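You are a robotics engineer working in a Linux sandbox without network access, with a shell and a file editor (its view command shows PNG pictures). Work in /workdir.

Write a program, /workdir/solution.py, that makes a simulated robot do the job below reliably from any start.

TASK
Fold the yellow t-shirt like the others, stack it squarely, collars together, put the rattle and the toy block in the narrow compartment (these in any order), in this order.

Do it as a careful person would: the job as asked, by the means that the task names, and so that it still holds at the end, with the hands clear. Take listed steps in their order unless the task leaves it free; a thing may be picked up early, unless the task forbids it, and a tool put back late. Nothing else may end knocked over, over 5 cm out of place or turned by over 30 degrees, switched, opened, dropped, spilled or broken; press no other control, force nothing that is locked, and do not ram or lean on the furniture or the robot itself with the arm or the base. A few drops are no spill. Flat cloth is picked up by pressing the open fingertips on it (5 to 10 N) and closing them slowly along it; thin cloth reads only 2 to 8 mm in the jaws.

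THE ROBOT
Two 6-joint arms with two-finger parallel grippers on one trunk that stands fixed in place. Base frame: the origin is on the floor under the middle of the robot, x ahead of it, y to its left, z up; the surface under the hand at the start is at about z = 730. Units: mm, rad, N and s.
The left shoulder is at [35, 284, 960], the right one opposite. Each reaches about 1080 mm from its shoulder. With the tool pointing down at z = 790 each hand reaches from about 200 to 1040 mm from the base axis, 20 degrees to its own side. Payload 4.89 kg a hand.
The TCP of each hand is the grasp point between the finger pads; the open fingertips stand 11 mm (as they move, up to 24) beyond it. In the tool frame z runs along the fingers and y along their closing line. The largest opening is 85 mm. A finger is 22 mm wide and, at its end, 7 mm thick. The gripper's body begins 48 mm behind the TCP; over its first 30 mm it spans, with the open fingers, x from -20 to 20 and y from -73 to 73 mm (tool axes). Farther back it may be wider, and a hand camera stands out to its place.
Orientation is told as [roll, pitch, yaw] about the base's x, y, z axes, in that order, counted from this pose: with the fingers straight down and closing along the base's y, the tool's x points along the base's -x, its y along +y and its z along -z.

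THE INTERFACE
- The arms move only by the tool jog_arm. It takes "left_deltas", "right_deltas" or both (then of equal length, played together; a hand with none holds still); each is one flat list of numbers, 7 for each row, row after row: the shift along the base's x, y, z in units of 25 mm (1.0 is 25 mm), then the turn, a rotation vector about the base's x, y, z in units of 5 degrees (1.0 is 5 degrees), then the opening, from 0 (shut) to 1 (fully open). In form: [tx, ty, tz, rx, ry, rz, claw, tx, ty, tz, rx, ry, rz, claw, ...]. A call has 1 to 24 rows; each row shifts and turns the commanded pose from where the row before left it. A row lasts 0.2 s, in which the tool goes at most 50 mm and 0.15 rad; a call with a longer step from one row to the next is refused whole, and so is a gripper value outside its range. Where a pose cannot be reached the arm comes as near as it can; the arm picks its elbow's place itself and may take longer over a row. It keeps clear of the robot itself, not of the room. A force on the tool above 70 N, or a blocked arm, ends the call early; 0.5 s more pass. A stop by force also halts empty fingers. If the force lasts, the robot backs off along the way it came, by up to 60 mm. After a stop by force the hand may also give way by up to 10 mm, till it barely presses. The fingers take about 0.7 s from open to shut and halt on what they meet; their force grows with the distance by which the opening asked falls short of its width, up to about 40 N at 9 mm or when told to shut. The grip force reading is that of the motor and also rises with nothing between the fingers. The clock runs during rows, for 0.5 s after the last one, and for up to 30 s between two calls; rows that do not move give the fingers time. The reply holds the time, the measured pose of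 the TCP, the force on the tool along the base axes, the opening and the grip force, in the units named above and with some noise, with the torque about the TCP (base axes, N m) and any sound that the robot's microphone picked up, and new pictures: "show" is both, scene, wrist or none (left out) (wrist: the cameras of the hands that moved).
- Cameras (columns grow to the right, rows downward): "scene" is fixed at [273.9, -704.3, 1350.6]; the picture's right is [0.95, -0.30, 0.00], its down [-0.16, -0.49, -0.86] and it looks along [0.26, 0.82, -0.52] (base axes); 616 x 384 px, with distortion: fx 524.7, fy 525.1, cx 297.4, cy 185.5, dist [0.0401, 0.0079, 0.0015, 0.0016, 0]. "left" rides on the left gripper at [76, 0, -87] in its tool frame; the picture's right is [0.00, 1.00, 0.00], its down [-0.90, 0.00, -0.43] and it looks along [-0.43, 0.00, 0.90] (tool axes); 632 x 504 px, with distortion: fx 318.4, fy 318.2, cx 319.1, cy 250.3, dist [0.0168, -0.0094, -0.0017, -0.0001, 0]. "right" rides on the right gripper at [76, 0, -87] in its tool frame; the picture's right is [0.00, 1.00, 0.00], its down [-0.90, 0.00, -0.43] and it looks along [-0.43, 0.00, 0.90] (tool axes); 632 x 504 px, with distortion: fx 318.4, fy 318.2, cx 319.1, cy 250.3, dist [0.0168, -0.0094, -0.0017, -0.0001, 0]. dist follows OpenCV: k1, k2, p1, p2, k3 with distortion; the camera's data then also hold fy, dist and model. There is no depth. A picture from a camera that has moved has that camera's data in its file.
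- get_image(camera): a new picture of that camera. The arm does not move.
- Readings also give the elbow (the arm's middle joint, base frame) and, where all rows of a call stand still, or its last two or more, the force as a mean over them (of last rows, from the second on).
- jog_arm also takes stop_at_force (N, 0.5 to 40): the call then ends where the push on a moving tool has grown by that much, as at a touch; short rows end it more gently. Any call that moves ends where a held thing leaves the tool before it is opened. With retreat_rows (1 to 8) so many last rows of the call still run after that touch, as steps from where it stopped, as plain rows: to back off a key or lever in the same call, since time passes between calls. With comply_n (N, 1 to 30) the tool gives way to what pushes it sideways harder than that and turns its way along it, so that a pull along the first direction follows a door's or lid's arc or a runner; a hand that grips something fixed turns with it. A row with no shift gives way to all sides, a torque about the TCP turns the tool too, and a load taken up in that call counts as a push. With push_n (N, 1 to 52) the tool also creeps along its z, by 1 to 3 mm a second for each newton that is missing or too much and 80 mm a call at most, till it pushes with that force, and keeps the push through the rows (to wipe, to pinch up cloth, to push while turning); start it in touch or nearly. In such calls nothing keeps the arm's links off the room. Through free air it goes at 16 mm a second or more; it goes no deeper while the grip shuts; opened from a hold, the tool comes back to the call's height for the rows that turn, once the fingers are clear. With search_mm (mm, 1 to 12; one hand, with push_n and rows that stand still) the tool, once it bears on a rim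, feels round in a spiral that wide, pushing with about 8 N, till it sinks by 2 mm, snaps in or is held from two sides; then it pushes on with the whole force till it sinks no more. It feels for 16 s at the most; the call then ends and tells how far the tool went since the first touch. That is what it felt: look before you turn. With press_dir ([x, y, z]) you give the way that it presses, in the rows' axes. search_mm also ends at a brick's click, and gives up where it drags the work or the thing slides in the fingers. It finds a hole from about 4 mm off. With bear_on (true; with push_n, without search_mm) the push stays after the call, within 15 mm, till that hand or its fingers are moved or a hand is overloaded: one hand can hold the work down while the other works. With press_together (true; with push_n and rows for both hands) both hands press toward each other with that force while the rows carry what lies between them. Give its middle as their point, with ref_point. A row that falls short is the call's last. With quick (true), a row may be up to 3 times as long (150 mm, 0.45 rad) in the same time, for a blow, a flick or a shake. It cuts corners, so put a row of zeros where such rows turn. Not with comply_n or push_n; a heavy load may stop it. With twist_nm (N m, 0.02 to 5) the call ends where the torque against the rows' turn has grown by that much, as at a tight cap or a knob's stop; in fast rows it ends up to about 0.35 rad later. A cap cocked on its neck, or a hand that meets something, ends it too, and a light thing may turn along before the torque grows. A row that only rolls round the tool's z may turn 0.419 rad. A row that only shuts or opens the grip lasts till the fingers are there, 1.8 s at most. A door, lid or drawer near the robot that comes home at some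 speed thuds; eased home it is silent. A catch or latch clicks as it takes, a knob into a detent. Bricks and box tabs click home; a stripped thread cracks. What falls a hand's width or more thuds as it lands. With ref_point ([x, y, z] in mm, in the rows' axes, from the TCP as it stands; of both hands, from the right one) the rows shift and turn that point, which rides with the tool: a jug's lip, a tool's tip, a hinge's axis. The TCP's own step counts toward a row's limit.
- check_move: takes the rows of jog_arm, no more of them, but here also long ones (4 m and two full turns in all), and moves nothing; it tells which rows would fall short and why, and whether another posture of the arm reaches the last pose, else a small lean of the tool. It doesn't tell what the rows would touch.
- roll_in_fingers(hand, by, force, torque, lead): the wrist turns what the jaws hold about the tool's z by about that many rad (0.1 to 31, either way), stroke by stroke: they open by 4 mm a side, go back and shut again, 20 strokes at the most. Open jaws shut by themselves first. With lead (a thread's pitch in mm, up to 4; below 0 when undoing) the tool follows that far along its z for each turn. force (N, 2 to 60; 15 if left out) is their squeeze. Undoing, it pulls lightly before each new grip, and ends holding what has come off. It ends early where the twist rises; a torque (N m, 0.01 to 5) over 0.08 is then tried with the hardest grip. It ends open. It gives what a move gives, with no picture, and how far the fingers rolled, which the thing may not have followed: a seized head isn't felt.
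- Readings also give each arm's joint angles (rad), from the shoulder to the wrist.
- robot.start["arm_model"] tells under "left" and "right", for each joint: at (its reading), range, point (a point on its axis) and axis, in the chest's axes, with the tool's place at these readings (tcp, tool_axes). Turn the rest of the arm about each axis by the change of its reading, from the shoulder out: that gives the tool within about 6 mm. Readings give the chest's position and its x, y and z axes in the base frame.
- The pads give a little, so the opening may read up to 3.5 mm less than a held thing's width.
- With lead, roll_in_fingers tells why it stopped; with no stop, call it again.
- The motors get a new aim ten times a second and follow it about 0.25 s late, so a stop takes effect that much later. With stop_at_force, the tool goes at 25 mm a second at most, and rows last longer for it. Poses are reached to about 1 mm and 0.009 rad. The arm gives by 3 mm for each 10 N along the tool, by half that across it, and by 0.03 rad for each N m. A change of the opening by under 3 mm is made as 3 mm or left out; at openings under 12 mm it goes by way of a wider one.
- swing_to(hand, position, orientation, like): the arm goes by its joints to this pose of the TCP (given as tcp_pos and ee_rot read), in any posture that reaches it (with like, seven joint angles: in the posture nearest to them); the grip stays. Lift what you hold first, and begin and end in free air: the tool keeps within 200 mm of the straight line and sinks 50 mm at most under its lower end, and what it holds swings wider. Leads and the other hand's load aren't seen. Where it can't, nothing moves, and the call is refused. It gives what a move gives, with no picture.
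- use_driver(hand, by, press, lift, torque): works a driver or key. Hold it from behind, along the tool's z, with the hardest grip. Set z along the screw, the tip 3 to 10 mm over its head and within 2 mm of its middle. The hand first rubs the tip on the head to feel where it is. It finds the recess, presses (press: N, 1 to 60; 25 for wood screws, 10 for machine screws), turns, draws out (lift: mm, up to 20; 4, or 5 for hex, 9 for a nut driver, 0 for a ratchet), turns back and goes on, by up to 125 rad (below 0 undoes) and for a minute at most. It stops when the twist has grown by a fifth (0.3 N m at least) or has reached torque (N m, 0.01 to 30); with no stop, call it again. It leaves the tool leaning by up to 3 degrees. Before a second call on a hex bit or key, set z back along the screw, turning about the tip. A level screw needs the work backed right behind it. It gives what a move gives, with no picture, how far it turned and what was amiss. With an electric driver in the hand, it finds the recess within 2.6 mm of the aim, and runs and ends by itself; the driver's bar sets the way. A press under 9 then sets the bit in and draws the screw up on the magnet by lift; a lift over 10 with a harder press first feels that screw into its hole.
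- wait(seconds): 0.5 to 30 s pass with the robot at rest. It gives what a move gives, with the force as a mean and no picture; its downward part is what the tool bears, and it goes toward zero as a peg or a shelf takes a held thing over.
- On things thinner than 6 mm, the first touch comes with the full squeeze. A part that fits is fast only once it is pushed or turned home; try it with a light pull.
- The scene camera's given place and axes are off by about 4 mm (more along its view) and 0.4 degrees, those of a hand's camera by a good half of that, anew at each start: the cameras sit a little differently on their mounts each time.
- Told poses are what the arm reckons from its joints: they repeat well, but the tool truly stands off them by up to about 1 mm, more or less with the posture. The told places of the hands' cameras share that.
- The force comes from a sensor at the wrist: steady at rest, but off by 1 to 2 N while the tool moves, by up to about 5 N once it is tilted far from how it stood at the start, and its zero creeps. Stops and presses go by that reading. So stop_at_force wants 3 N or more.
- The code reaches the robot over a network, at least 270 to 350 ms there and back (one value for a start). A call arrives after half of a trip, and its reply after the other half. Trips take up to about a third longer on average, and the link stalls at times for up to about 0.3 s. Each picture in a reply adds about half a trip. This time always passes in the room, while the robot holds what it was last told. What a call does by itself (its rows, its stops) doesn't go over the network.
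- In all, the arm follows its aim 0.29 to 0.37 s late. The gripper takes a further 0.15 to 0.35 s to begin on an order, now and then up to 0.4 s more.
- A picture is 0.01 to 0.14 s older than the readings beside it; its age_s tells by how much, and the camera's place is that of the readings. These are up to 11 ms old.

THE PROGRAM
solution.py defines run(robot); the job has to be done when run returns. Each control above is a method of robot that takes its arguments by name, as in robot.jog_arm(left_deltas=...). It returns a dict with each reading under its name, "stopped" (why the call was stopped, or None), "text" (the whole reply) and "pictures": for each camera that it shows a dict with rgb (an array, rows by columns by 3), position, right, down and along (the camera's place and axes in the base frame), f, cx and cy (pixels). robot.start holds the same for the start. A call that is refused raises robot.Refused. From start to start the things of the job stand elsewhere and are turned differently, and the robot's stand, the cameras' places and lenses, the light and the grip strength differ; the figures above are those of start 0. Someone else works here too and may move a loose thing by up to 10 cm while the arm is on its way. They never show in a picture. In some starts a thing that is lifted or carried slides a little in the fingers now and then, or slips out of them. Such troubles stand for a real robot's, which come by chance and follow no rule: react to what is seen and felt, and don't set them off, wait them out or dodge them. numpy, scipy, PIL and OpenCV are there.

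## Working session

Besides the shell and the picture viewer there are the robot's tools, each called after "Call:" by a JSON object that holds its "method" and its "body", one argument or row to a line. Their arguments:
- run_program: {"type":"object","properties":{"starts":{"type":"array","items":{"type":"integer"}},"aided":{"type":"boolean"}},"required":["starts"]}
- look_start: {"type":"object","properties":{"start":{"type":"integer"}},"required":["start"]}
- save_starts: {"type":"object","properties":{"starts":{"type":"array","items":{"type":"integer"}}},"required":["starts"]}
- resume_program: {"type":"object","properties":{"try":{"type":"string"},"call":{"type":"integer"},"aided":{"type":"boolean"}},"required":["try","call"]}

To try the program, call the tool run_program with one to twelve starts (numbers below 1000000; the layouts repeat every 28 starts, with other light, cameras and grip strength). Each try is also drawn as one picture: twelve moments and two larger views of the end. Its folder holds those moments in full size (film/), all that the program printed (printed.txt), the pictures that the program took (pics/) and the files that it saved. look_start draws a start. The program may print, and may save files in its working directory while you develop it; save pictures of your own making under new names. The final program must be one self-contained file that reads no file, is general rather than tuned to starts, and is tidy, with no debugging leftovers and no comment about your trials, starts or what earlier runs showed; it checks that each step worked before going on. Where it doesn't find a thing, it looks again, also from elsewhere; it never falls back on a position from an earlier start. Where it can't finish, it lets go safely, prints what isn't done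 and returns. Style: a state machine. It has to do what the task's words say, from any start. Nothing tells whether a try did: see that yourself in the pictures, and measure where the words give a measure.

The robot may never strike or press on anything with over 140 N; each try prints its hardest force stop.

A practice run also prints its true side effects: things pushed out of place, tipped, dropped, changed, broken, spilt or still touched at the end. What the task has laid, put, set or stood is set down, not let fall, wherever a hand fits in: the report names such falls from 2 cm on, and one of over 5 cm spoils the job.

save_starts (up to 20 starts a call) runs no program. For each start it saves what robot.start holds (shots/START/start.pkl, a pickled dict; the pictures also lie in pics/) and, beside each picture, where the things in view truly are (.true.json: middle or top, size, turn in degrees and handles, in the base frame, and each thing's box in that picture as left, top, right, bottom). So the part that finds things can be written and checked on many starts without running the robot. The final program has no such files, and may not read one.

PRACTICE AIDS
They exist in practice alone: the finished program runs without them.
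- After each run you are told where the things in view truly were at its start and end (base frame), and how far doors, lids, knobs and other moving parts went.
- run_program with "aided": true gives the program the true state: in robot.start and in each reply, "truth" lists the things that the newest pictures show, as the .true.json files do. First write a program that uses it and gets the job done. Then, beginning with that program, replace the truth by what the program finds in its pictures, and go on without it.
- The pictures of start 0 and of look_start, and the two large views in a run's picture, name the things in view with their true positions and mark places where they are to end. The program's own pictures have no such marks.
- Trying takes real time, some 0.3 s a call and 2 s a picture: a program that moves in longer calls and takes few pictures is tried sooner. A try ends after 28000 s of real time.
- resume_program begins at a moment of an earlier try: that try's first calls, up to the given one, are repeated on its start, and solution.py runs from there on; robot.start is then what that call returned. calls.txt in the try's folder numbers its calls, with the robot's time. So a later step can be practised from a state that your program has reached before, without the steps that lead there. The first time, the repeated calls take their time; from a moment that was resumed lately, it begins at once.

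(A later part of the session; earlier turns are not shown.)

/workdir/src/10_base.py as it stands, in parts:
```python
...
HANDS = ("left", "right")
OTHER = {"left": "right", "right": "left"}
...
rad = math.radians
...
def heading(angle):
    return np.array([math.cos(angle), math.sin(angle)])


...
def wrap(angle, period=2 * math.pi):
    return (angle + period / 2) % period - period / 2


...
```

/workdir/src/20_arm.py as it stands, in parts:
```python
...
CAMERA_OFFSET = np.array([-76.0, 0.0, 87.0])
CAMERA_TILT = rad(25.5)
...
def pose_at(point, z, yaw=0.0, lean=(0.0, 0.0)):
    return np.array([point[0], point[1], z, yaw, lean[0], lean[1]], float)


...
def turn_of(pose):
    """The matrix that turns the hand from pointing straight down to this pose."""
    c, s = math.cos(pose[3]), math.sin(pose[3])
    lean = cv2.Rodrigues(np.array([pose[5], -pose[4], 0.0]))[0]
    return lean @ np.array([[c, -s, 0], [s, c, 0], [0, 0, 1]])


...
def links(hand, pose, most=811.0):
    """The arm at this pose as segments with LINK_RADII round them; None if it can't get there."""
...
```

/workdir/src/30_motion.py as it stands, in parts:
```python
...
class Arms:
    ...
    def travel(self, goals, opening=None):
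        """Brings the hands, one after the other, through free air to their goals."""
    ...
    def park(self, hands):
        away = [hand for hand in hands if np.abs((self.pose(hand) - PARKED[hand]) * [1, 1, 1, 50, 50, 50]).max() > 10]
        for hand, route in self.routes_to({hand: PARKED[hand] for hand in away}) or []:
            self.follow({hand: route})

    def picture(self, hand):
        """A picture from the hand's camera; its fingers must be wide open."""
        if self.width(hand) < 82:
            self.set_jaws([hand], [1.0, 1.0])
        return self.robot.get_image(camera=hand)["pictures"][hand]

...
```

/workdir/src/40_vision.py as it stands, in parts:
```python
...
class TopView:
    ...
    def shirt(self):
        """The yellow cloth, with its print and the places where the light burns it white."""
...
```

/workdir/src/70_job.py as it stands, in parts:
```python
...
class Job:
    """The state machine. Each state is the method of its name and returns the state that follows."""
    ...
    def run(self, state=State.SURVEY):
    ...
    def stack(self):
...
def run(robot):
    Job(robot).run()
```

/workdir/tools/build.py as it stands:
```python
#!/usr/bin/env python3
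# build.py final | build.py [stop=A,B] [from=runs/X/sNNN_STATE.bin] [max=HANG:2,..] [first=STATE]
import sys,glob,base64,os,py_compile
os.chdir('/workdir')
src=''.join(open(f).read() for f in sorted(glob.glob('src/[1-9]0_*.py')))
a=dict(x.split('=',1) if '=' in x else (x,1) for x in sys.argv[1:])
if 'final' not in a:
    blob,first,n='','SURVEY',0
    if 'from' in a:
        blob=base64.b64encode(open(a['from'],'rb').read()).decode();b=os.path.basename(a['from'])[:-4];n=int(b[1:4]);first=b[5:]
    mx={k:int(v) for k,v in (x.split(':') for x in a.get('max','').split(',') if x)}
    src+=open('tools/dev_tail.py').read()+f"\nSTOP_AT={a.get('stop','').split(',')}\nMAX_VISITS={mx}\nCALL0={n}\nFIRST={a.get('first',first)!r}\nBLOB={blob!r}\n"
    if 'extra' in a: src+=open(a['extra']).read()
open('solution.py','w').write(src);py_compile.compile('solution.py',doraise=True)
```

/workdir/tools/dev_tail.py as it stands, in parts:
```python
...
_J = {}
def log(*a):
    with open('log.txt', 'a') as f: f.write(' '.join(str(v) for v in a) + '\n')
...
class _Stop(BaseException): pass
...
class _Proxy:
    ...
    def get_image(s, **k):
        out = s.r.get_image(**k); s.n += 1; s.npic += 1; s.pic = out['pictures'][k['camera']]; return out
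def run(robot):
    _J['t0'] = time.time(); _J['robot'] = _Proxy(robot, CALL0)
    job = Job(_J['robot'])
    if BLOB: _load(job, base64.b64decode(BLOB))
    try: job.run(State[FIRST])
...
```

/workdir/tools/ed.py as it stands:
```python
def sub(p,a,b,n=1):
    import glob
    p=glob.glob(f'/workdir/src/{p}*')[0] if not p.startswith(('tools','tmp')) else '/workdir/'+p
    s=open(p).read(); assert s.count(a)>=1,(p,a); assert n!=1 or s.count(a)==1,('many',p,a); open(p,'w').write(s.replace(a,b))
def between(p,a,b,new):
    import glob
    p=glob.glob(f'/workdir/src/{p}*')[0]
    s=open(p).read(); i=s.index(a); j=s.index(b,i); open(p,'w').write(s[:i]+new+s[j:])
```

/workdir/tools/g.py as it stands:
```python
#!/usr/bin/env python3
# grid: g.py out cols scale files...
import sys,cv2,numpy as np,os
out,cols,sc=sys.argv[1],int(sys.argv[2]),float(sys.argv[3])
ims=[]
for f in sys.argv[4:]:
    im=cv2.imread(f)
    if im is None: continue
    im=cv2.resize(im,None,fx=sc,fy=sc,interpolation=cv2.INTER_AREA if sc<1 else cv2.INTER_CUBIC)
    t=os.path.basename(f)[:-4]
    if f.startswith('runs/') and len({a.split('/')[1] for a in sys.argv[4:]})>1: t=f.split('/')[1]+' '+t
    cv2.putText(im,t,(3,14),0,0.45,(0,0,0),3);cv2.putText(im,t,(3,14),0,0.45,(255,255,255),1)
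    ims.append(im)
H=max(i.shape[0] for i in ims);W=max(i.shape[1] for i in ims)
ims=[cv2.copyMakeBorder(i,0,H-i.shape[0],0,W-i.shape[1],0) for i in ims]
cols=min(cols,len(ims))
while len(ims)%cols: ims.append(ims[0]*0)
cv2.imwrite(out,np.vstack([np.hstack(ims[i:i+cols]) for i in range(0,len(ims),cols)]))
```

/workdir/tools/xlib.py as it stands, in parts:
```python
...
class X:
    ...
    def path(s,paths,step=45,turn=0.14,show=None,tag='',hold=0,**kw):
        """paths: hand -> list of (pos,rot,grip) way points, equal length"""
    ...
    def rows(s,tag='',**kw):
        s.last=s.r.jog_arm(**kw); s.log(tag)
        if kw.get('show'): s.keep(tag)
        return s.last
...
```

Call:
{"method": "run_program", "body": {
  "starts": [2,11,4,9],
  "aided": true
}}

```text
start 2: the program ran to its end; ended at 361 s after 128 calls; force stops 0; side effects: none; picture: runs/025_start2/film.png
truly, at the start (base frame, mm): baby t-shirt middle [414.0, -217.0, 753.0], its own corners (two of the hem, then the upper outer ends) [[456.0, -157.0, 765.0], [474.0, -307.0, 732.0], [320.0, -242.0, 731.0], [437.0, -139.0, 757.0]], the middle of its top edge [452.0, -146.0, 732.0], 25% lying open; rattle middle [708.0, 54.0, 748.0], turned 21.0 degrees; narrow compartment top [714.0, -190.0, 735.0], turned -97.0 degrees; toy block middle [902.0, 224.0, 750.0], turned 135.0 degrees; folded baby t-shirt middle [696.0, -350.0, 765.0], turned -96.0 degrees; folded baby t-shirt middle [693.0, -352.0, 745.0], turned -99.0 degrees; gift tray middle [700.0, -299.0, 743.0], turned -97.0 degrees; square plate middle [650.0, 490.0, 738.0], turned -90.0 degrees; napkin middle [413.0, 498.0, 748.0], its own corners [[438.0, 519.0, 731.0], [476.0, 453.0, 769.0], [411.0, 461.0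, 781.0], [396.0, 587.0, 731.0]], 15% lying open; boxwood sprig middle [643.0, 641.0, 798.0], turned -90.0 degrees
truly, at the end (base frame, mm): baby t-shirt middle [677.0, -357.0, 790.0], its own corners (two of the hem, then the upper outer ends) [[730.0, -314.0, 781.0], [734.0, -412.0, 784.0], [684.0, -377.0, 799.0], [694.0, -360.0, 786.0]], the middle of its top edge [765.0, -363.0, 777.0], 30% lying open; rattle middle [760.0, -203.0, 753.0], turned -99.0 degrees; narrow compartment top [713.0, -191.0, 735.0], turned -97.0 degrees; toy block middle [642.0, -189.0, 755.0], turned 83.0 degrees; tealight holder middle [370.0, 750.0, 741.0], turned -90.0 degrees; walnut block middle [485.0, 708.0, 745.0], turned -90.0 degrees; napkin middle [413.0, 498.0, 748.0], its own corners [[438.0, 519.0, 731.0], [476.0, 453.0, 769.0], [411.0, 461.0, 781.0], [396.0, 587.0, 731.0]], 15% lying open; billy button flower middle [589.0, 673.0, 769.0], turned -90.0 degrees; pink spray rose middle [645.0, 703.0, 801.0], turned -90.0 degrees; boxwood sprig middle [643.0, 641.0, 798.0], turned -90.0 degrees; stem vase middle [590.0, 738.0, 770.0], turned -90.0 degrees; folded baby t-shirt middle [696.0, -352.0, 765.0], turned -96.0 degrees; table number middle [645.0, 768.0, 788.0], turned -90.0 degrees; folded baby t-shirt middle [693.0, -354.0, 745.0], turned -98.0 degrees; stem rack middle [615.0, 708.0, 745.0], turned -90.0 degrees; gift tray middle [700.0, -300.0, 743.0], turned -97.0 degrees
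The job is done.

start 11: the program ran to its end; ended at 330 s after 114 calls; force stops 0; side effects: none; picture: runs/025_start11/film.png
truly, at the start (base frame, mm): baby t-shirt middle [368.0, -73.0, 753.0], its own corners (two of the hem, then the upper outer ends) [[423.0, -24.0, 765.0], [405.0, -175.0, 732.0], [270.0, -74.0, 731.0], [409.0, -2.0, 757.0]], the middle of its top edge [422.0, -13.0, 732.0], 25% lying open; rattle middle [755.0, 85.0, 748.0], turned 11.0 degrees; narrow compartment top [660.0, -75.0, 735.0], turned -84.0 degrees; toy block middle [822.0, 150.0, 750.0], turned -177.0 degrees; folded baby t-shirt middle [678.0, -235.0, 765.0], turned -83.0 degrees; folded baby t-shirt middle [676.0, -229.0, 745.0], turned -86.0 degrees; gift tray middle [671.0, -185.0, 743.0], turned -84.0 degrees; square plate middle [600.0, 540.0, 738.0], turned -90.0 degrees; boxwood sprig middle [593.0, 690.0, 798.0], turned -90.0 degrees; leaflet middle [829.0, 640.0, 863.0], turned -90.0 degrees
truly, at the end (base frame, mm): baby t-shirt middle [664.0, -233.0, 790.0], its own corners (two of the hem, then the upper outer ends) [[727.0, -157.0, 780.0], [735.0, -293.0, 783.0], [683.0, -209.0, 794.0], [677.0, -195.0, 791.0]], the middle of its top edge [742.0, -224.0, 781.0], 27% lying open; rattle middle [709.0, -67.0, 753.0], turned 95.0 degrees; narrow compartment top [660.0, -75.0, 735.0], turned -84.0 degrees; toy block middle [597.0, -81.0, 755.0], turned 96.0 degrees; napkin middle [363.0, 548.0, 748.0], its own corners [[389.0, 569.0, 731.0], [426.0, 503.0, 769.0], [361.0, 511.0, 781.0], [346.0, 637.0, 731.0]], 15% lying open; walnut block middle [435.0, 758.0, 745.0], turned -90.0 degrees; tealight holder middle [320.0, 800.0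, 741.0], turned -90.0 degrees; billy button flower middle [540.0, 723.0, 769.0], turned -90.0 degrees; boxwood sprig middle [593.0, 690.0, 798.0], turned -90.0 degrees; pink spray rose middle [595.0, 753.0, 801.0], turned -90.0 degrees; stem vase middle [540.0, 788.0, 770.0], turned -90.0 degrees; stem rack middle [565.0, 758.0, 745.0], turned -90.0 degrees; folded baby t-shirt middle [678.0, -235.0, 765.0], turned -83.0 degrees; folded baby t-shirt middle [676.0, -229.0, 745.0], turned -86.0 degrees; square plate middle [600.0, 540.0, 738.0], turned -90.0 degrees
The job is done.

start 4: the program ran to its end; ended at 428 s after 148 calls; force stops 0; side effects: none; picture: runs/025_start4/film.png
truly, at the start (base frame, mm): baby t-shirt middle [518.0, -124.0, 753.0], its own corners (two of the hem, then the upper outer ends) [[574.0, -76.0, 765.0], [554.0, -226.0, 732.0], [420.0, -124.0, 731.0], [559.0, -54.0, 757.0]], the middle of its top edge [572.0, -65.0, 732.0], 25% lying open; rattle middle [905.0, 137.0, 748.0], turned -39.0 degrees; narrow compartment top [788.0, -45.0, 735.0], turned -84.0 degrees; toy block middle [760.0, 128.0, 750.0], turned 79.0 degrees; folded baby t-shirt middle [807.0, -206.0, 765.0], turned -83.0 degrees; folded baby t-shirt middle [805.0, -199.0, 745.0], turned -86.0 degrees; gift tray middle [799.0, -155.0, 743.0], turned -84.0 degrees; napkin middle [513.0, 598.0, 748.0], its own corners [[539.0, 619.0, 731.0], [576.0, 553.0, 769.0], [511.0, 561.0, 781.0], [496.0, 687.0, 731.0]], 15% lying open; square plate middle [750.0, 590.0, 738.0], turned -90.0 degrees
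truly, at the end (base frame, mm): baby t-shirt middle [793.0, -210.0, 790.0], its own corners (two of the hem, then the upper outer ends) [[850.0, -178.0, 780.0], [848.0, -295.0, 777.0], [811.0, -188.0, 802.0], [797.0, -150.0, 791.0]], the middle of its top edge [883.0, -205.0, 777.0], 29% lying open; rattle middle [840.0, -48.0, 753.0], turned -85.0 degrees; toy block middle [723.0, -59.0, 755.0], turned 6.0 degrees
The job is done.

start 9: the program ran to its end; ended at 401 s after 142 calls; force stops 0; side effects: none; picture: runs/025_start9/film.png
truly, at the start (base frame, mm): baby t-shirt middle [378.0, -275.0, 753.0], its own corners (two of the hem, then the upper outer ends) [[420.0, -213.0, 765.0], [441.0, -363.0, 732.0], [285.0, -301.0, 731.0], [400.0, -196.0, 757.0]], the middle of its top edge [415.0, -203.0, 732.0], 25% lying open; rattle middle [829.0, -79.0, 748.0], turned -35.0 degrees; narrow compartment top [667.0, -213.0, 735.0], turned -93.0 degrees; toy block middle [607.0, 67.0, 750.0], turned 112.0 degrees; folded baby t-shirt middle [662.0, -375.0, 765.0], turned -92.0 degrees; folded baby t-shirt middle [658.0, -374.0, 745.0], turned -94.0 degrees; gift tray middle [662.0, -323.0, 743.0], turned -93.0 degrees; square plate middle [600.0, 440.0, 738.0], turned -90.0 degrees
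truly, at the end (base frame, mm): baby t-shirt middle [639.0, -371.0, 790.0], its own corners (two of the hem, then the upper outer ends) [[710.0, -333.0, 786.0], [713.0, -421.0, 783.0], [629.0, -358.0, 794.0], [657.0, -335.0, 795.0]], the middle of its top edge [726.0, -377.0, 777.0], 27% lying open; rattle middle [718.0, -216.0, 753.0], turned -94.0 degrees; narrow compartment top [667.0, -213.0, 735.0], turned -93.0 degrees; toy block middle [602.0, -210.0, 755.0], turned 86.0 degrees; tealight holder middle [320.0, 700.0, 741.0], turned -90.0 degrees; walnut block middle [435.0, 658.0, 745.0], turned -90.0 degrees; pink spray rose middle [595.0, 653.0, 801.0], turned -90.0 degrees; billy button flower middle [540.0, 623.0, 769.0], turned -90.0 degrees; stem vase middle [540.0, 688.0, 770.0], turned -90.0 degrees; boxwood sprig middle [593.0, 590.0, 798.0], turned -90.0 degrees; folded baby t-shirt middle [661.0, -375.0, 765.0], turned -92.0 degrees; napkin middle [363.0, 448.0, 748.0], its own corners [[389.0, 469.0, 731.0], [426.0, 403.0, 769.0], [361.0, 411.0, 781.0], [346.0, 537.0, 731.0]], 15% lying open; stem rack middle [565.0, 658.0, 745.0], turned -90.0 degrees; folded baby t-shirt middle [658.0, -374.0, 745.0], turned -94.0 degrees; gift tray middle [662.0, -323.0, 743.0], turned -93.0 degrees
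!! PUT_TOYS the toy block was missed
The job is done.
```

```bash
cd /workdir; cat runs/025_start2/log.txt | cut -c1-260; for s in 11 4 9; do echo; grep -h "^==\|!!\|squared\|whole\|shoulders\|TEXT\|SOUND" runs/025_start$s/log.txt | cut -c1-120 | tr '\n' ';' | sed 's/  */ /g'; done; cat > tools/os.sh <<'E'
#!/bin/bash
# os.sh scale run... : one row of observations per run
sc=$1; shift
python3 - $sc "$@" <<'P'
import sys,glob,cv2,numpy as np,os
sc=float(sys.argv[1]);rows=[];pat=os.environ.get('PAT','o*.png')
for r in sys.argv[2:]:
    fs=sorted(glob.glob(f'/workdir/runs/{r}/{pat}'));ims=[]
    for f in fs:
        im=cv2.resize(cv2.imread(f),None,fx=sc,fy=sc,interpolation=cv2.INTER_AREA)
        cv2.putText(im,r.split('start')[1]+' '+os.path.basename(f)[:9],(2,11),0,0.38,(255,255,255),1);ims.append(im)
    n=int(1800/ims[0].shape[1])
    for i in range(0,len(ims),n): rows.append(np.hstack(ims[i:i+n]))
W=max(r.shape[1] for r in rows)
cv2.imwrite('/workdir/tmp/a.png',np.vstack([cv2.copyMakeBorder(r,0,0,0,W-r.shape[1],0) for r in rows]))
P
E
chmod +x tools/os.sh; tools/os.sh 0.55 025_start{2,11,4,9}
```

```text
== SURVEY call 0 t=0 real 0
    tray F(696 -303 -7) pile F(692 -355 -4) toys {'rattle': F(704 46 294), 'toy block': F(900 223 45)} edges [ 280.  980. -477.] None
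== MAKE_ROOM call 17 t=29 real 28
    carry left[770 31 803 y-67 l0] w35.6
    tray F(696 -303 -7) pile F(692 -355 -4) toys {'rattle': F(760 54 291), 'toy block': F(900 223 45)} edges [ 280.  980. -477.] {'trail': F(412 3 0), 'spread': F(580 3 -20), 'flat': F(316 39 0)}
== INSPECT call 26 t=50 real 44
    outline [ 411. -221.] area 24170 pic 9
    shoulders  (11.0 F(486 -192 -150))
== HANG call 29 t=58 real 49
    pinch right[469 -301 756 y-40 l0] w2.3
    carry right[412 204 1198 y-48 l0] w2.3
    carry right[412 -196 770 y-48 l0] w2.3
== SPREAD call 35 t=83 real 127
    outline [409.  16.] area 54407 pic 10
    pinch left[468 180 756 y-28 l0] w2.9
    carry left[643 179 760 y-20 l0] w2.9 right[516 -172 762 y-20 l0] w2.3
== INSPECT call 44 t=108 real 223
    outline [484.  41.] area 70965 pic 11
    shoulders  (3.6 F(432 172 -61))
    shows_print  False
    whole  (46.4 F(341 132 -42))
== LAY_FLAT call 47 t=115 real 229
    plan left [543 179 760 y4 l0] [574 115 1000 y4 l0] [666 135 1115 y65 l0] [666 135 1080 y65 l0] [416 135 800 y65 l0] [362 135 762 y65 l0]
    plan right [368 80 760 y54 l0] [407 20 1000 y54 l0] [666 -57 1115 y115 l0] [666 -57 1080 y115 l0] [416 -57 800 y115 l0] [362 -57 762 y115 l0]
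    pinch left[543 178 756 y4 l0] w2.3 right[369 80 757 y54 l1] w2.3
    carry left[666 136 1112 y65 l0] w2.1 right[666 -57 1113 y115 l1] w2.3
    carry left[363 135 762 y65 l0] w2.1 right[362 -57 761 y115 l1] w2.3
== INSPECT call 55 t=141 real 293
    outline [489.  39.] area 92333 pic 12
    shoulders  (2.2 F(311 40 0))
    shows_print  False
    whole  (2.4 F(314 41 -2))
== FOLD_SIDES call 58 t=149 real 300
    plan left [644 -82 760 y-2 l0] [645 -77 778 y-2 l0] [645 -64 794 y-2 l0] [645 -47 802 y-2 l0] [646 -29 798 y-2 l0] [646 -16 785 y-2 l0] [646 -11 766 y-2 l0]
    plan right [423 -121 760 y-2 l0] [423 -118 762 y-2 l0] [425 -72 818 y-2 l0] [425 -53 825 y-2 l0] [426 -34 822 y-2 l0] [427 12 776 y-2 l0] [427 14 770 y-2 l0]
    pinch left[645 -82 756 y-1 l0] w2.9 right[424 -121 757 y-2 l0] w3.1
    carry left[646 -12 763 y-2 l0] w2.9 right[427 15 767 y-2 l0] w3.1
    outline [491.  59.] area 75964 pic 13
== FOLD_SIDES call 68 t=177 real 376
    plan left [405 214 760 y-2 l0] [405 210 763 y-2 l0] [404 145 830 y-2 l0] [403 118 838 y-2 l0] [402 92 834 y-2 l0] [400 27 777 y-2 l0] [400 23 770 y-2 l0]
    plan right [658 129 760 y-2 l0] [658 126 778 y-2 l0] [657 120 794 y-2 l0] [657 110 802 y-2 l0] [657 101 798 y-2 l0] [657 94 785 y-2 l0] [657 91 766 y-2 l0]
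    pinch left[405 214 756 y-1 l0] w1.6 right[658 129 757 y-2 l0] w4.7
    carry left[400 23 768 y-1 l0] w1.6 right[656 92 764 y-1 l0] w3.1
    outline [496.  33.] area 55114 pic 14
== FOLD_HALF call 78 t=211 real 473
    squared  (F(495 33 0) 349.4 168.3)
    plan left [661 91 761 y-90 l10] [655 91 767 y-90 l10] [550 91 869 y-90 l10] [506 91 881 y-90 l10] [463 91 874 y-90 l10] [358 91 786 y-90 l10] [352 91 775 y-90 l10]
    plan right [658 -26 761 y90 l0] [652 -26 767 y90 l0] [549 -26 869 y90 l0] [507 -26 881 y90 l0] [465 -26 874 y90 l0] [362 -26 786 y90 l0] [356 -26 775 y90 l0]
    pinch left[661 90 760 y-89 l10] w6.0 right[658 -26 759 y91 l0] w2.9
    carry left[352 91 773 y-90 l10] w2.9 right[356 -27 773 y90 l0] w2.9
== STACK call 85 t=237 real 570
    outline [425.  36.] area 25832 pic 15
    squared  (F(419 35 4) 174.8 169.3)
    plan left [487 99 764 y-86 l0] [487 99 790 y-86 l0] [403 94 900 y-86 l0] [383 92 990 y-86 l0] [783 -304 993 y-94 l36] [783 -304 950 y-94 l33] [704 -298 885 y-94 l15] [651 -294 837 y-94 l6] [624 -292 812 y-94 l0]
    plan right [497 -19 764 y94 l0] [497 -19 790 y94 l0] [412 -24 900 y94 l0] [392 -25 990 y94 l0] [775 -421 993 y86 l0] [775 -421 950 y86 l0] [695 -415 885 y86 l0] [642 -411 837 y86 l0] [615 -409 812 y86 l0]
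    pinch left[488 98 762 y-87 l0] w6.0 right[497 -19 763 y94 l0] w6.0
    carry left[382 93 988 y-86 l1] w4.7 right[392 -26 987 y94 l0] w6.0
    carry left[785 -304 991 y-94 l36] w4.7 right[774 -421 992 y86 l0] w6.0
    carry left[625 -292 814 y-94 l0] w4.4 right[616 -409 814 y86 l0] w6.0
    tray F(697 -304 -7) pile F(692 -356 -4) toys {'rattle': F(760 54 291), 'toy block': F(900 223 45)} edges [ 280.  980. -477.] {'trail': F(412 3 0), 'spread': F(580 3 -20), 'flat': F(316 39 0)}
== CHECK_STACK call 100 t=287 real 745
    outline [ 682. -360.] area 27938 pic 17
    squared  (F(683 -360 170) 180.1 172.3)
== RETURN_TRAY call 103 t=296 real 753
== PUT_TOYS call 103 t=296 real 753
    carry left[641 -188 803 y-7 l20] w40.0
== PUT_TOYS call 115 t=327 real 782
    carry left[732 -199 803 y-187 l0] w35.1
== PUT_TOYS call 126 t=353 real 802
end call 128 t=360 real 806

== SURVEY call 0 t=0 real 0;== MAKE_ROOM call 12 t=24 real 22;== INSPECT call 12 t=24 real 23; shoulders (11.4 F(450 -61 -166));== HANG call 15 t=32 real 29;== SPREAD call 21 t=59 real 111;== INSPECT call 30 t=89 real 231; shoulders (3.5 F(415 339 -54)); whole (47.2 F(391 363 -64));== LAY_FLAT call 33 t=95 real 237;== INSPECT call 41 t=120 real 308; shoulders (3.4 F(261 146 -1)); whole (3.4 F(263 142 -2));== FOLD_SIDES call 44 t=128 real 315;== FOLD_SIDES call 54 t=157 real 397;== FOLD_HALF call 64 t=189 real 476; squared (F(443 145 -1) 347.6 163.7);== STACK call 71 t=215 real 570; squared (F(365 147 -1) 167.4 169.1);== CHECK_STACK call 87 t=261 real 726; squared (F(669 -226 188) 161.9 172.8);== RETURN_TRAY call 90 t=270 real 733;== PUT_TOYS call 90 t=270 real 733;== PUT_TOYS call 102 t=298 real 759;== PUT_TOYS call 113 t=324 real 780;
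== SURVEY call 0 t=0 real 0;== MAKE_ROOM call 12 t=21 real 20;== INSPECT call 19 t=44 real 41; shoulders (11.6 F(602 -124 -167));== HANG call 22 t=50 real 47;== SPREAD call 28 t=71 real 110;== INSPECT call 37 t=95 real 198; shoulders (7.5 F(610 390 -81));== HANG call 40 t=101 real 203;== SPREAD call 46 t=129 real 274;== INSPECT call 55 t=152 real 368; shoulders (3.9 F(527 365 -62)); whole (45.7 F(475 370 -59));== LAY_FLAT call 58 t=159 real 374;== INSPECT call 67 t=187 real 453; shoulders (2.5 F(417 -93 1)); whole (2.4 F(419 -95 1));== FOLD_SIDES call 70 t=196 real 460;== FOLD_SIDES call 80 t=232 real 558;== FOLD_HALF call 90 t=262 real 667; squared (F(596 -90 1) 352.3 159.9);== STACK call 97 t=289 real 753; squared (F(516 -89 2) 173.9 164.8);== CHECK_STACK call 121 t=360 real 930; squared (F(805 -220 183) 181.4 171.5);== RETURN_TRAY call 124 t=369 real 936;== PUT_TOYS call 124 t=369 real 936;== PUT_TOYS call 136 t=398 real 956;== PUT_TOYS call 147 t=422 real 973;
== SURVEY call 0 t=0 real 0;== MAKE_ROOM call 14 t=27 real 26;== INSPECT call 21 t=47 real 44; shoulders (11.3 F(456 -249 -152));== HANG call 24 t=54 real 49;== SPREAD call 30 t=74 real 107;== INSPECT call 39 t=100 real 205; shoulders (3.8 F(436 -52 -61)); whole (44.9 F(332 -104 -39));== LAY_FLAT call 42 t=107 real 211;== INSPECT call 50 t=141 real 305; shoulders (2.2 F(264 -151 -1)); whole (2.2 F(265 -151 -1));== FOLD_SIDES call 53 t=150 real 313;== FOLD_SIDES call 63 t=180 real 376;== FOLD_HALF call 73 t=210 real 460; squared (F(446 -151 -2) 347.6 159.5);== STACK call 80 t=237 real 550; squared (F(356 -146 -3) 173.3 162.4);== CHECK_STACK call 103 t=299 real 725; squared (F(648 -372 180) 174.6 157.4);== RETURN_TRAY call 106 t=308 real 733;== PUT_TOYS call 106 t=308 real 733; !! Missed the toy block was missed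 | line 1200;== PUT_TOYS call 117 t=340 real 755;== PUT_TOYS call 130 t=374 real 783;== PUT_TOYS call 141 t=398 real 803;
```

View /workdir/tmp/a.png

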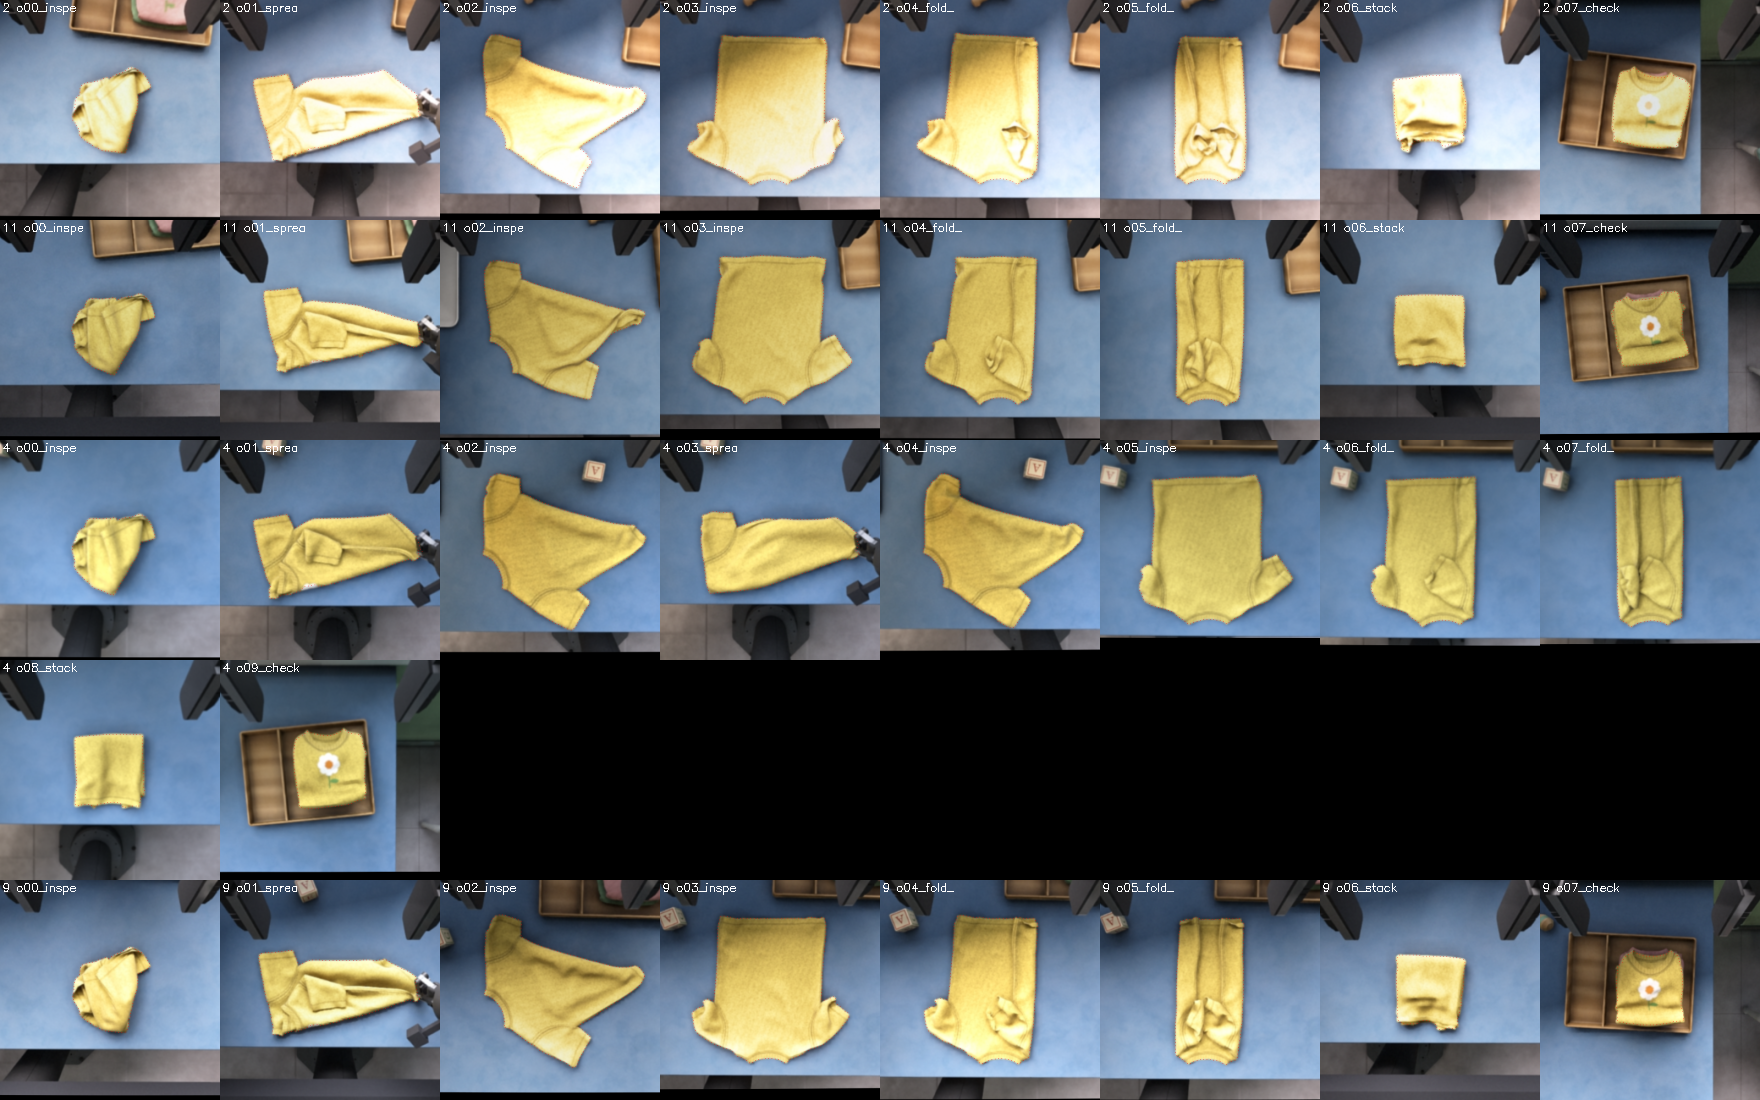

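```bash
cd /workdir; ls runs/025_start2/film | tr '\n' ' '; python3 - <<'E'
import cv2,glob,numpy as np
rows=[]
for s in (2,11,4,9):
    f=sorted(glob.glob(f'runs/025_start{s}/o*check*.png'))[-1];a=cv2.resize(cv2.imread(f)[100:300,100:300],None,fx=2.2,fy=2.2,interpolation=cv2.INTER_CUBIC)
    f=sorted(glob.glob(f'runs/025_start{s}/o*stack.png'))[-2];b=cv2.resize(cv2.imread(f)[100:300,100:300],None,fx=2.2,fy=2.2,interpolation=cv2.INTER_CUBIC)
    rows.append(np.vstack([b,a]))
cv2.imwrite('tmp/a.png',np.hstack(rows))
E
```

```text
00_0s.png 01_19s.png 02_42s.png 03_70s.png 04_88s.png 05_111s.png 06_137s.png 07_164s.png 08_199s.png 09_258s.png 10_310s.png 11_361s.png 
```

View /workdir/tmp/a.png

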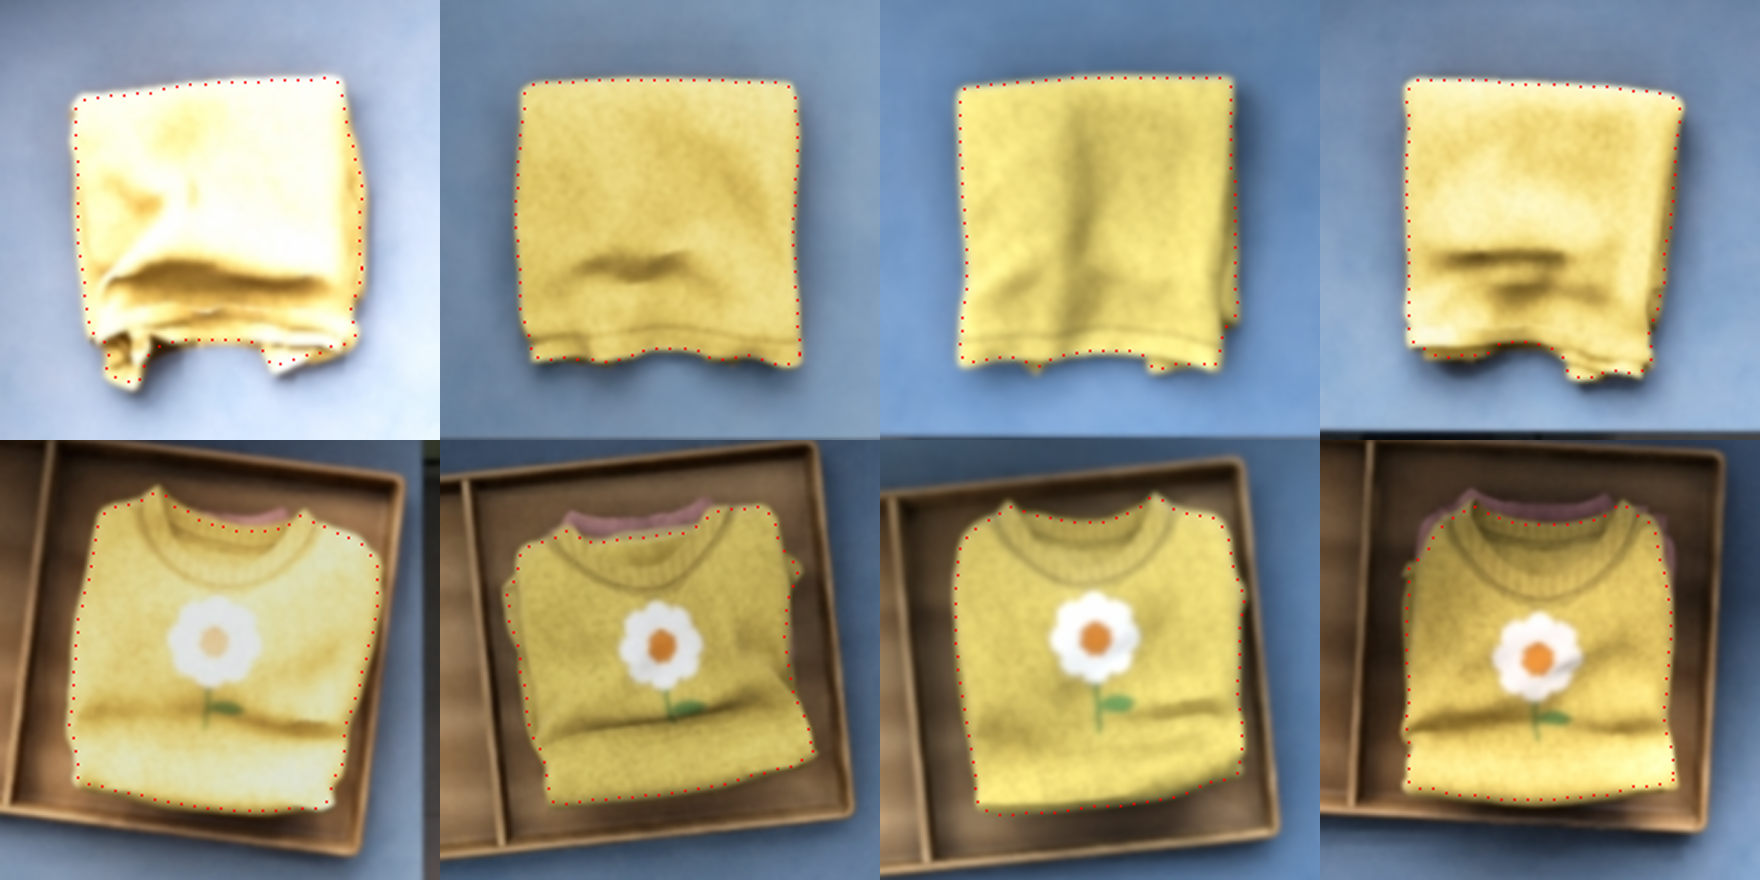

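View /workdir/runs/025_start11/film.png

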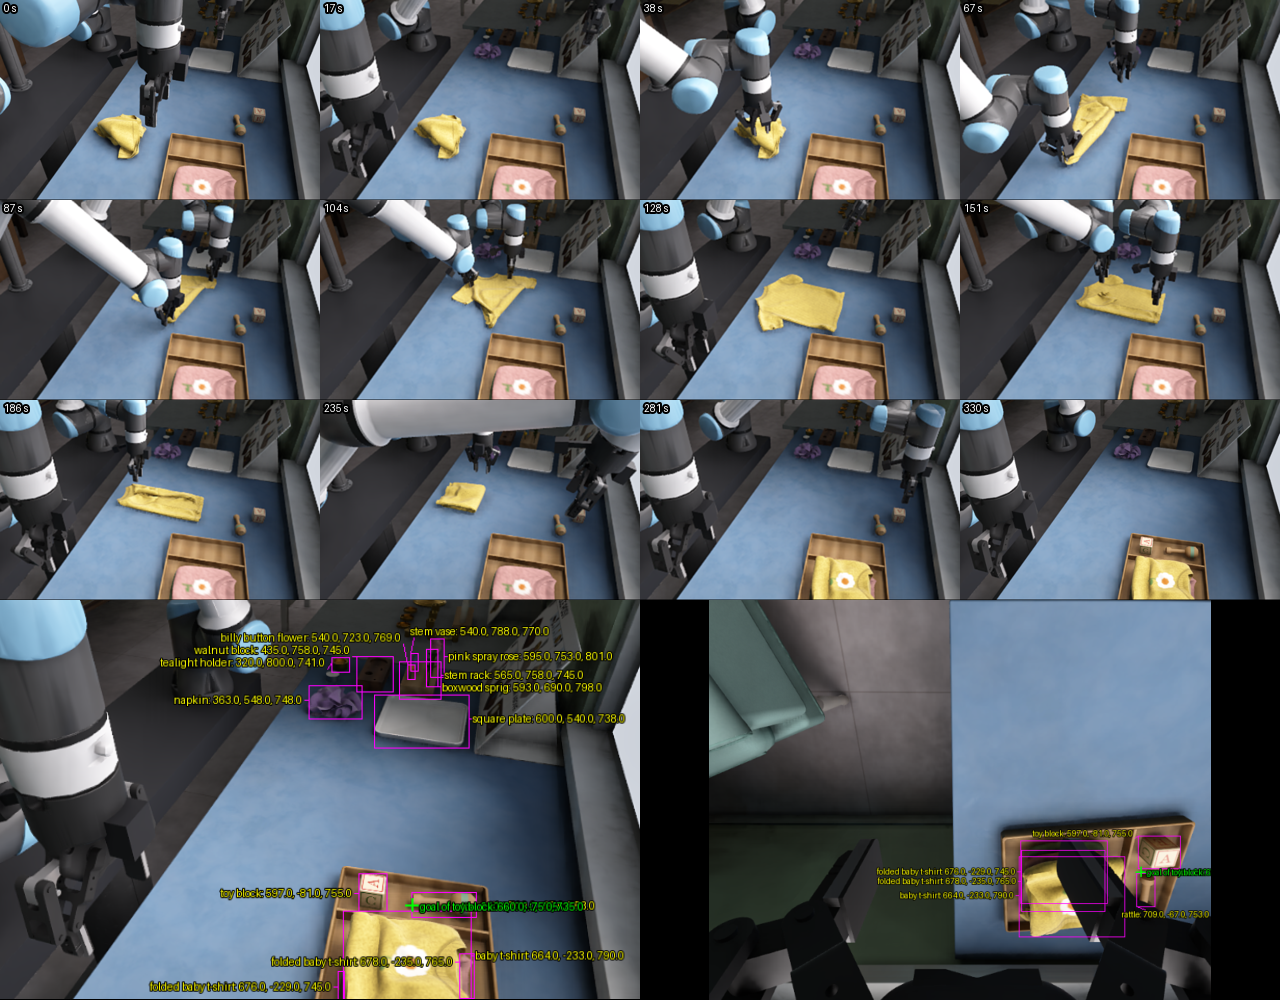

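```bash
cd /workdir; cat >> tools/dev_tail.py <<'E'
def side_views(job, z=790):
    """low views of the shirt, from the left and from the front"""
    arms = job.arms; c = job.shirt_at
    for name, way, hand in (('L', job.shirt.angle + math.pi / 2 * (1 if math.cos(job.shirt.angle) < 0 else -1), 'left'), ('F', wrap(job.shirt.angle, math.pi), 'right')):
        for tilt in (76, 70, 64, 58, 50):
            tilt = rad(tilt); d = 290
            pose = pose_at(c - d * math.sin(tilt) * heading(way), z + d * math.cos(tilt), wrap(way), (tilt - CAMERA_TILT) * heading(way))
            pose[:3] -= turn_of(pose) @ CAMERA_OFFSET
            if pose[2] > 795 and links(hand, pose) is not None: break
        else: continue
        try:
            arms.park([OTHER[hand]]); arms.travel({hand: pose}, 1.0)
        except Setback: continue
        pic = arms.picture(hand); im = pic['rgb'][::-1, ::-1, ::-1][170:330, 170:460]
        cv2.imwrite('v%s%d.png' % (name, _J['robot'].n), cv2.resize(im, None, fx=1.5, fy=1.5, interpolation=cv2.INTER_CUBIC))
    arms.park(HANDS)
E
python3 - <<'E'
import sys;sys.path.insert(0,'tools')
from ed import *
sub('tools/dev_tail.py',"s.pic = out['pictures'][k['camera']]; return out","""s.pic = out['pictures'][k['camera']]
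        for t in out.get('truth') or []:
            if t['name'] == 'baby t-shirt' and _J.get('last') != str(t['centre']) + str(t['top_z']):
                _J['last'] = str(t['centre']) + str(t['top_z']); log('    truth', t['centre'], 'top', t['top_z'], 'open', t['lies_open'], 'corners', t['corners'])
        return out""")
E
cat > tmp/e1.py <<'E'
def _x(self):
    side_views(self); raise _Stop()
Job.return_tray=_x
E
ls runs/025_start11/*.bin | tail -5; tools/build.py from=runs/025_start11/s090_RETURN_TRAY.bin extra=tmp/e1.py; sed -n 88,92p runs/025_start11/calls.txt
```

```text
runs/025_start11/s087_CHECK_STACK.bin
runs/025_start11/s090_PUT_TOYS.bin
runs/025_start11/s090_RETURN_TRAY.bin
runs/025_start11/s102_PUT_TOYS.bin
runs/025_start11/s113_PUT_TOYS.bin
88 266.6 s jog_arm
89 270.4 s jog_arm
90 270.8 s get_image
91 273.9 s jog_arm
92 278.5 s jog_arm
```

Call:
{"method": "resume_program", "body": {
  "try": "025_start11",
  "call": 90,
  "aided": true
}}

```text
start 11: the program ran to its end; ended at 291 s after 7 calls; force stops 0; side effects: none; picture: runs/026_start11/film.png
truly, at the start (base frame, mm): baby t-shirt middle [368.0, -73.0, 753.0], its own corners (two of the hem, then the upper outer ends) [[423.0, -24.0, 765.0], [405.0, -175.0, 732.0], [270.0, -74.0, 731.0], [409.0, -2.0, 757.0]], the middle of its top edge [422.0, -13.0, 732.0], 25% lying open; rattle middle [755.0, 85.0, 748.0], turned 11.0 degrees; narrow compartment top [660.0, -75.0, 735.0], turned -84.0 degrees; toy block middle [822.0, 150.0, 750.0], turned -177.0 degrees; folded baby t-shirt middle [678.0, -235.0, 765.0], turned -83.0 degrees; folded baby t-shirt middle [676.0, -229.0, 745.0], turned -86.0 degrees; gift tray middle [671.0, -185.0, 743.0], turned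 -84.0 degrees; square plate middle [600.0, 540.0, 738.0], turned -90.0 degrees; boxwood sprig middle [593.0, 690.0, 798.0], turned -90.0 degrees; leaflet middle [829.0, 640.0, 863.0], turned -90.0 degrees
truly, at the end (base frame, mm): baby t-shirt middle [664.0, -233.0, 790.0], its own corners (two of the hem, then the upper outer ends) [[727.0, -157.0, 780.0], [735.0, -293.0, 783.0], [683.0, -209.0, 794.0], [677.0, -195.0, 791.0]], the middle of its top edge [742.0, -224.0, 781.0], 27% lying open; rattle middle [755.0, 85.0, 748.0], turned 11.0 degrees; narrow compartment top [660.0, -75.0, 735.0], turned -84.0 degrees; toy block middle [822.0, 150.0, 750.0], turned -177.0 degrees; napkin middle [363.0, 548.0, 748.0], its own corners [[389.0, 569.0, 731.0], [426.0, 503.0, 769.0], [361.0, 511.0, 781.0], [346.0, 637.0, 731.0]], 15% lying open; walnut block middle [435.0, 758.0, 745.0], turned -90.0 degrees; tealight holder middle [320.0, 800.0, 741.0], turned -90.0 degrees; billy button flower middle [540.0, 723.0, 769.0], turned -90.0 degrees; boxwood sprig middle [593.0, 690.0, 798.0], turned -90.0 degrees; pink spray rose middle [595.0, 753.0, 801.0], turned -90.0 degrees; stem vase middle [540.0, 788.0, 770.0], turned -90.0 degrees; stem rack middle [565.0, 758.0, 745.0], turned -90.0 degrees; folded baby t-shirt middle [678.0, -235.0, 765.0], turned -83.0 degrees; folded baby t-shirt middle [676.0, -229.0, 745.0], turned -86.0 degrees; square plate middle [600.0, 540.0, 738.0], turned -90.0 degrees
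```

```bash
cd /workdir; cat runs/026_start11/log.txt; python3 tools/g.py tmp/a.png 2 1.3 runs/026_start11/v*.png runs/026_start11/pics/*[1-9]_*t.png; ls runs/026_start11/pics
```

```text
    truth [664.0, -233.0, 790.0] top 814.0 open 0.27 corners [[615.0, -323.0, 794.0], [755.0, -290.0, 795.0], [731.0, -151.0, 783.0], [583.0, -169.0, 790.0]]
stopped (dev)
end call 97 t=290 real 15
122_right.json
122_right.png
125_left.json
125_left.png
129_right.json
129_right.png
```

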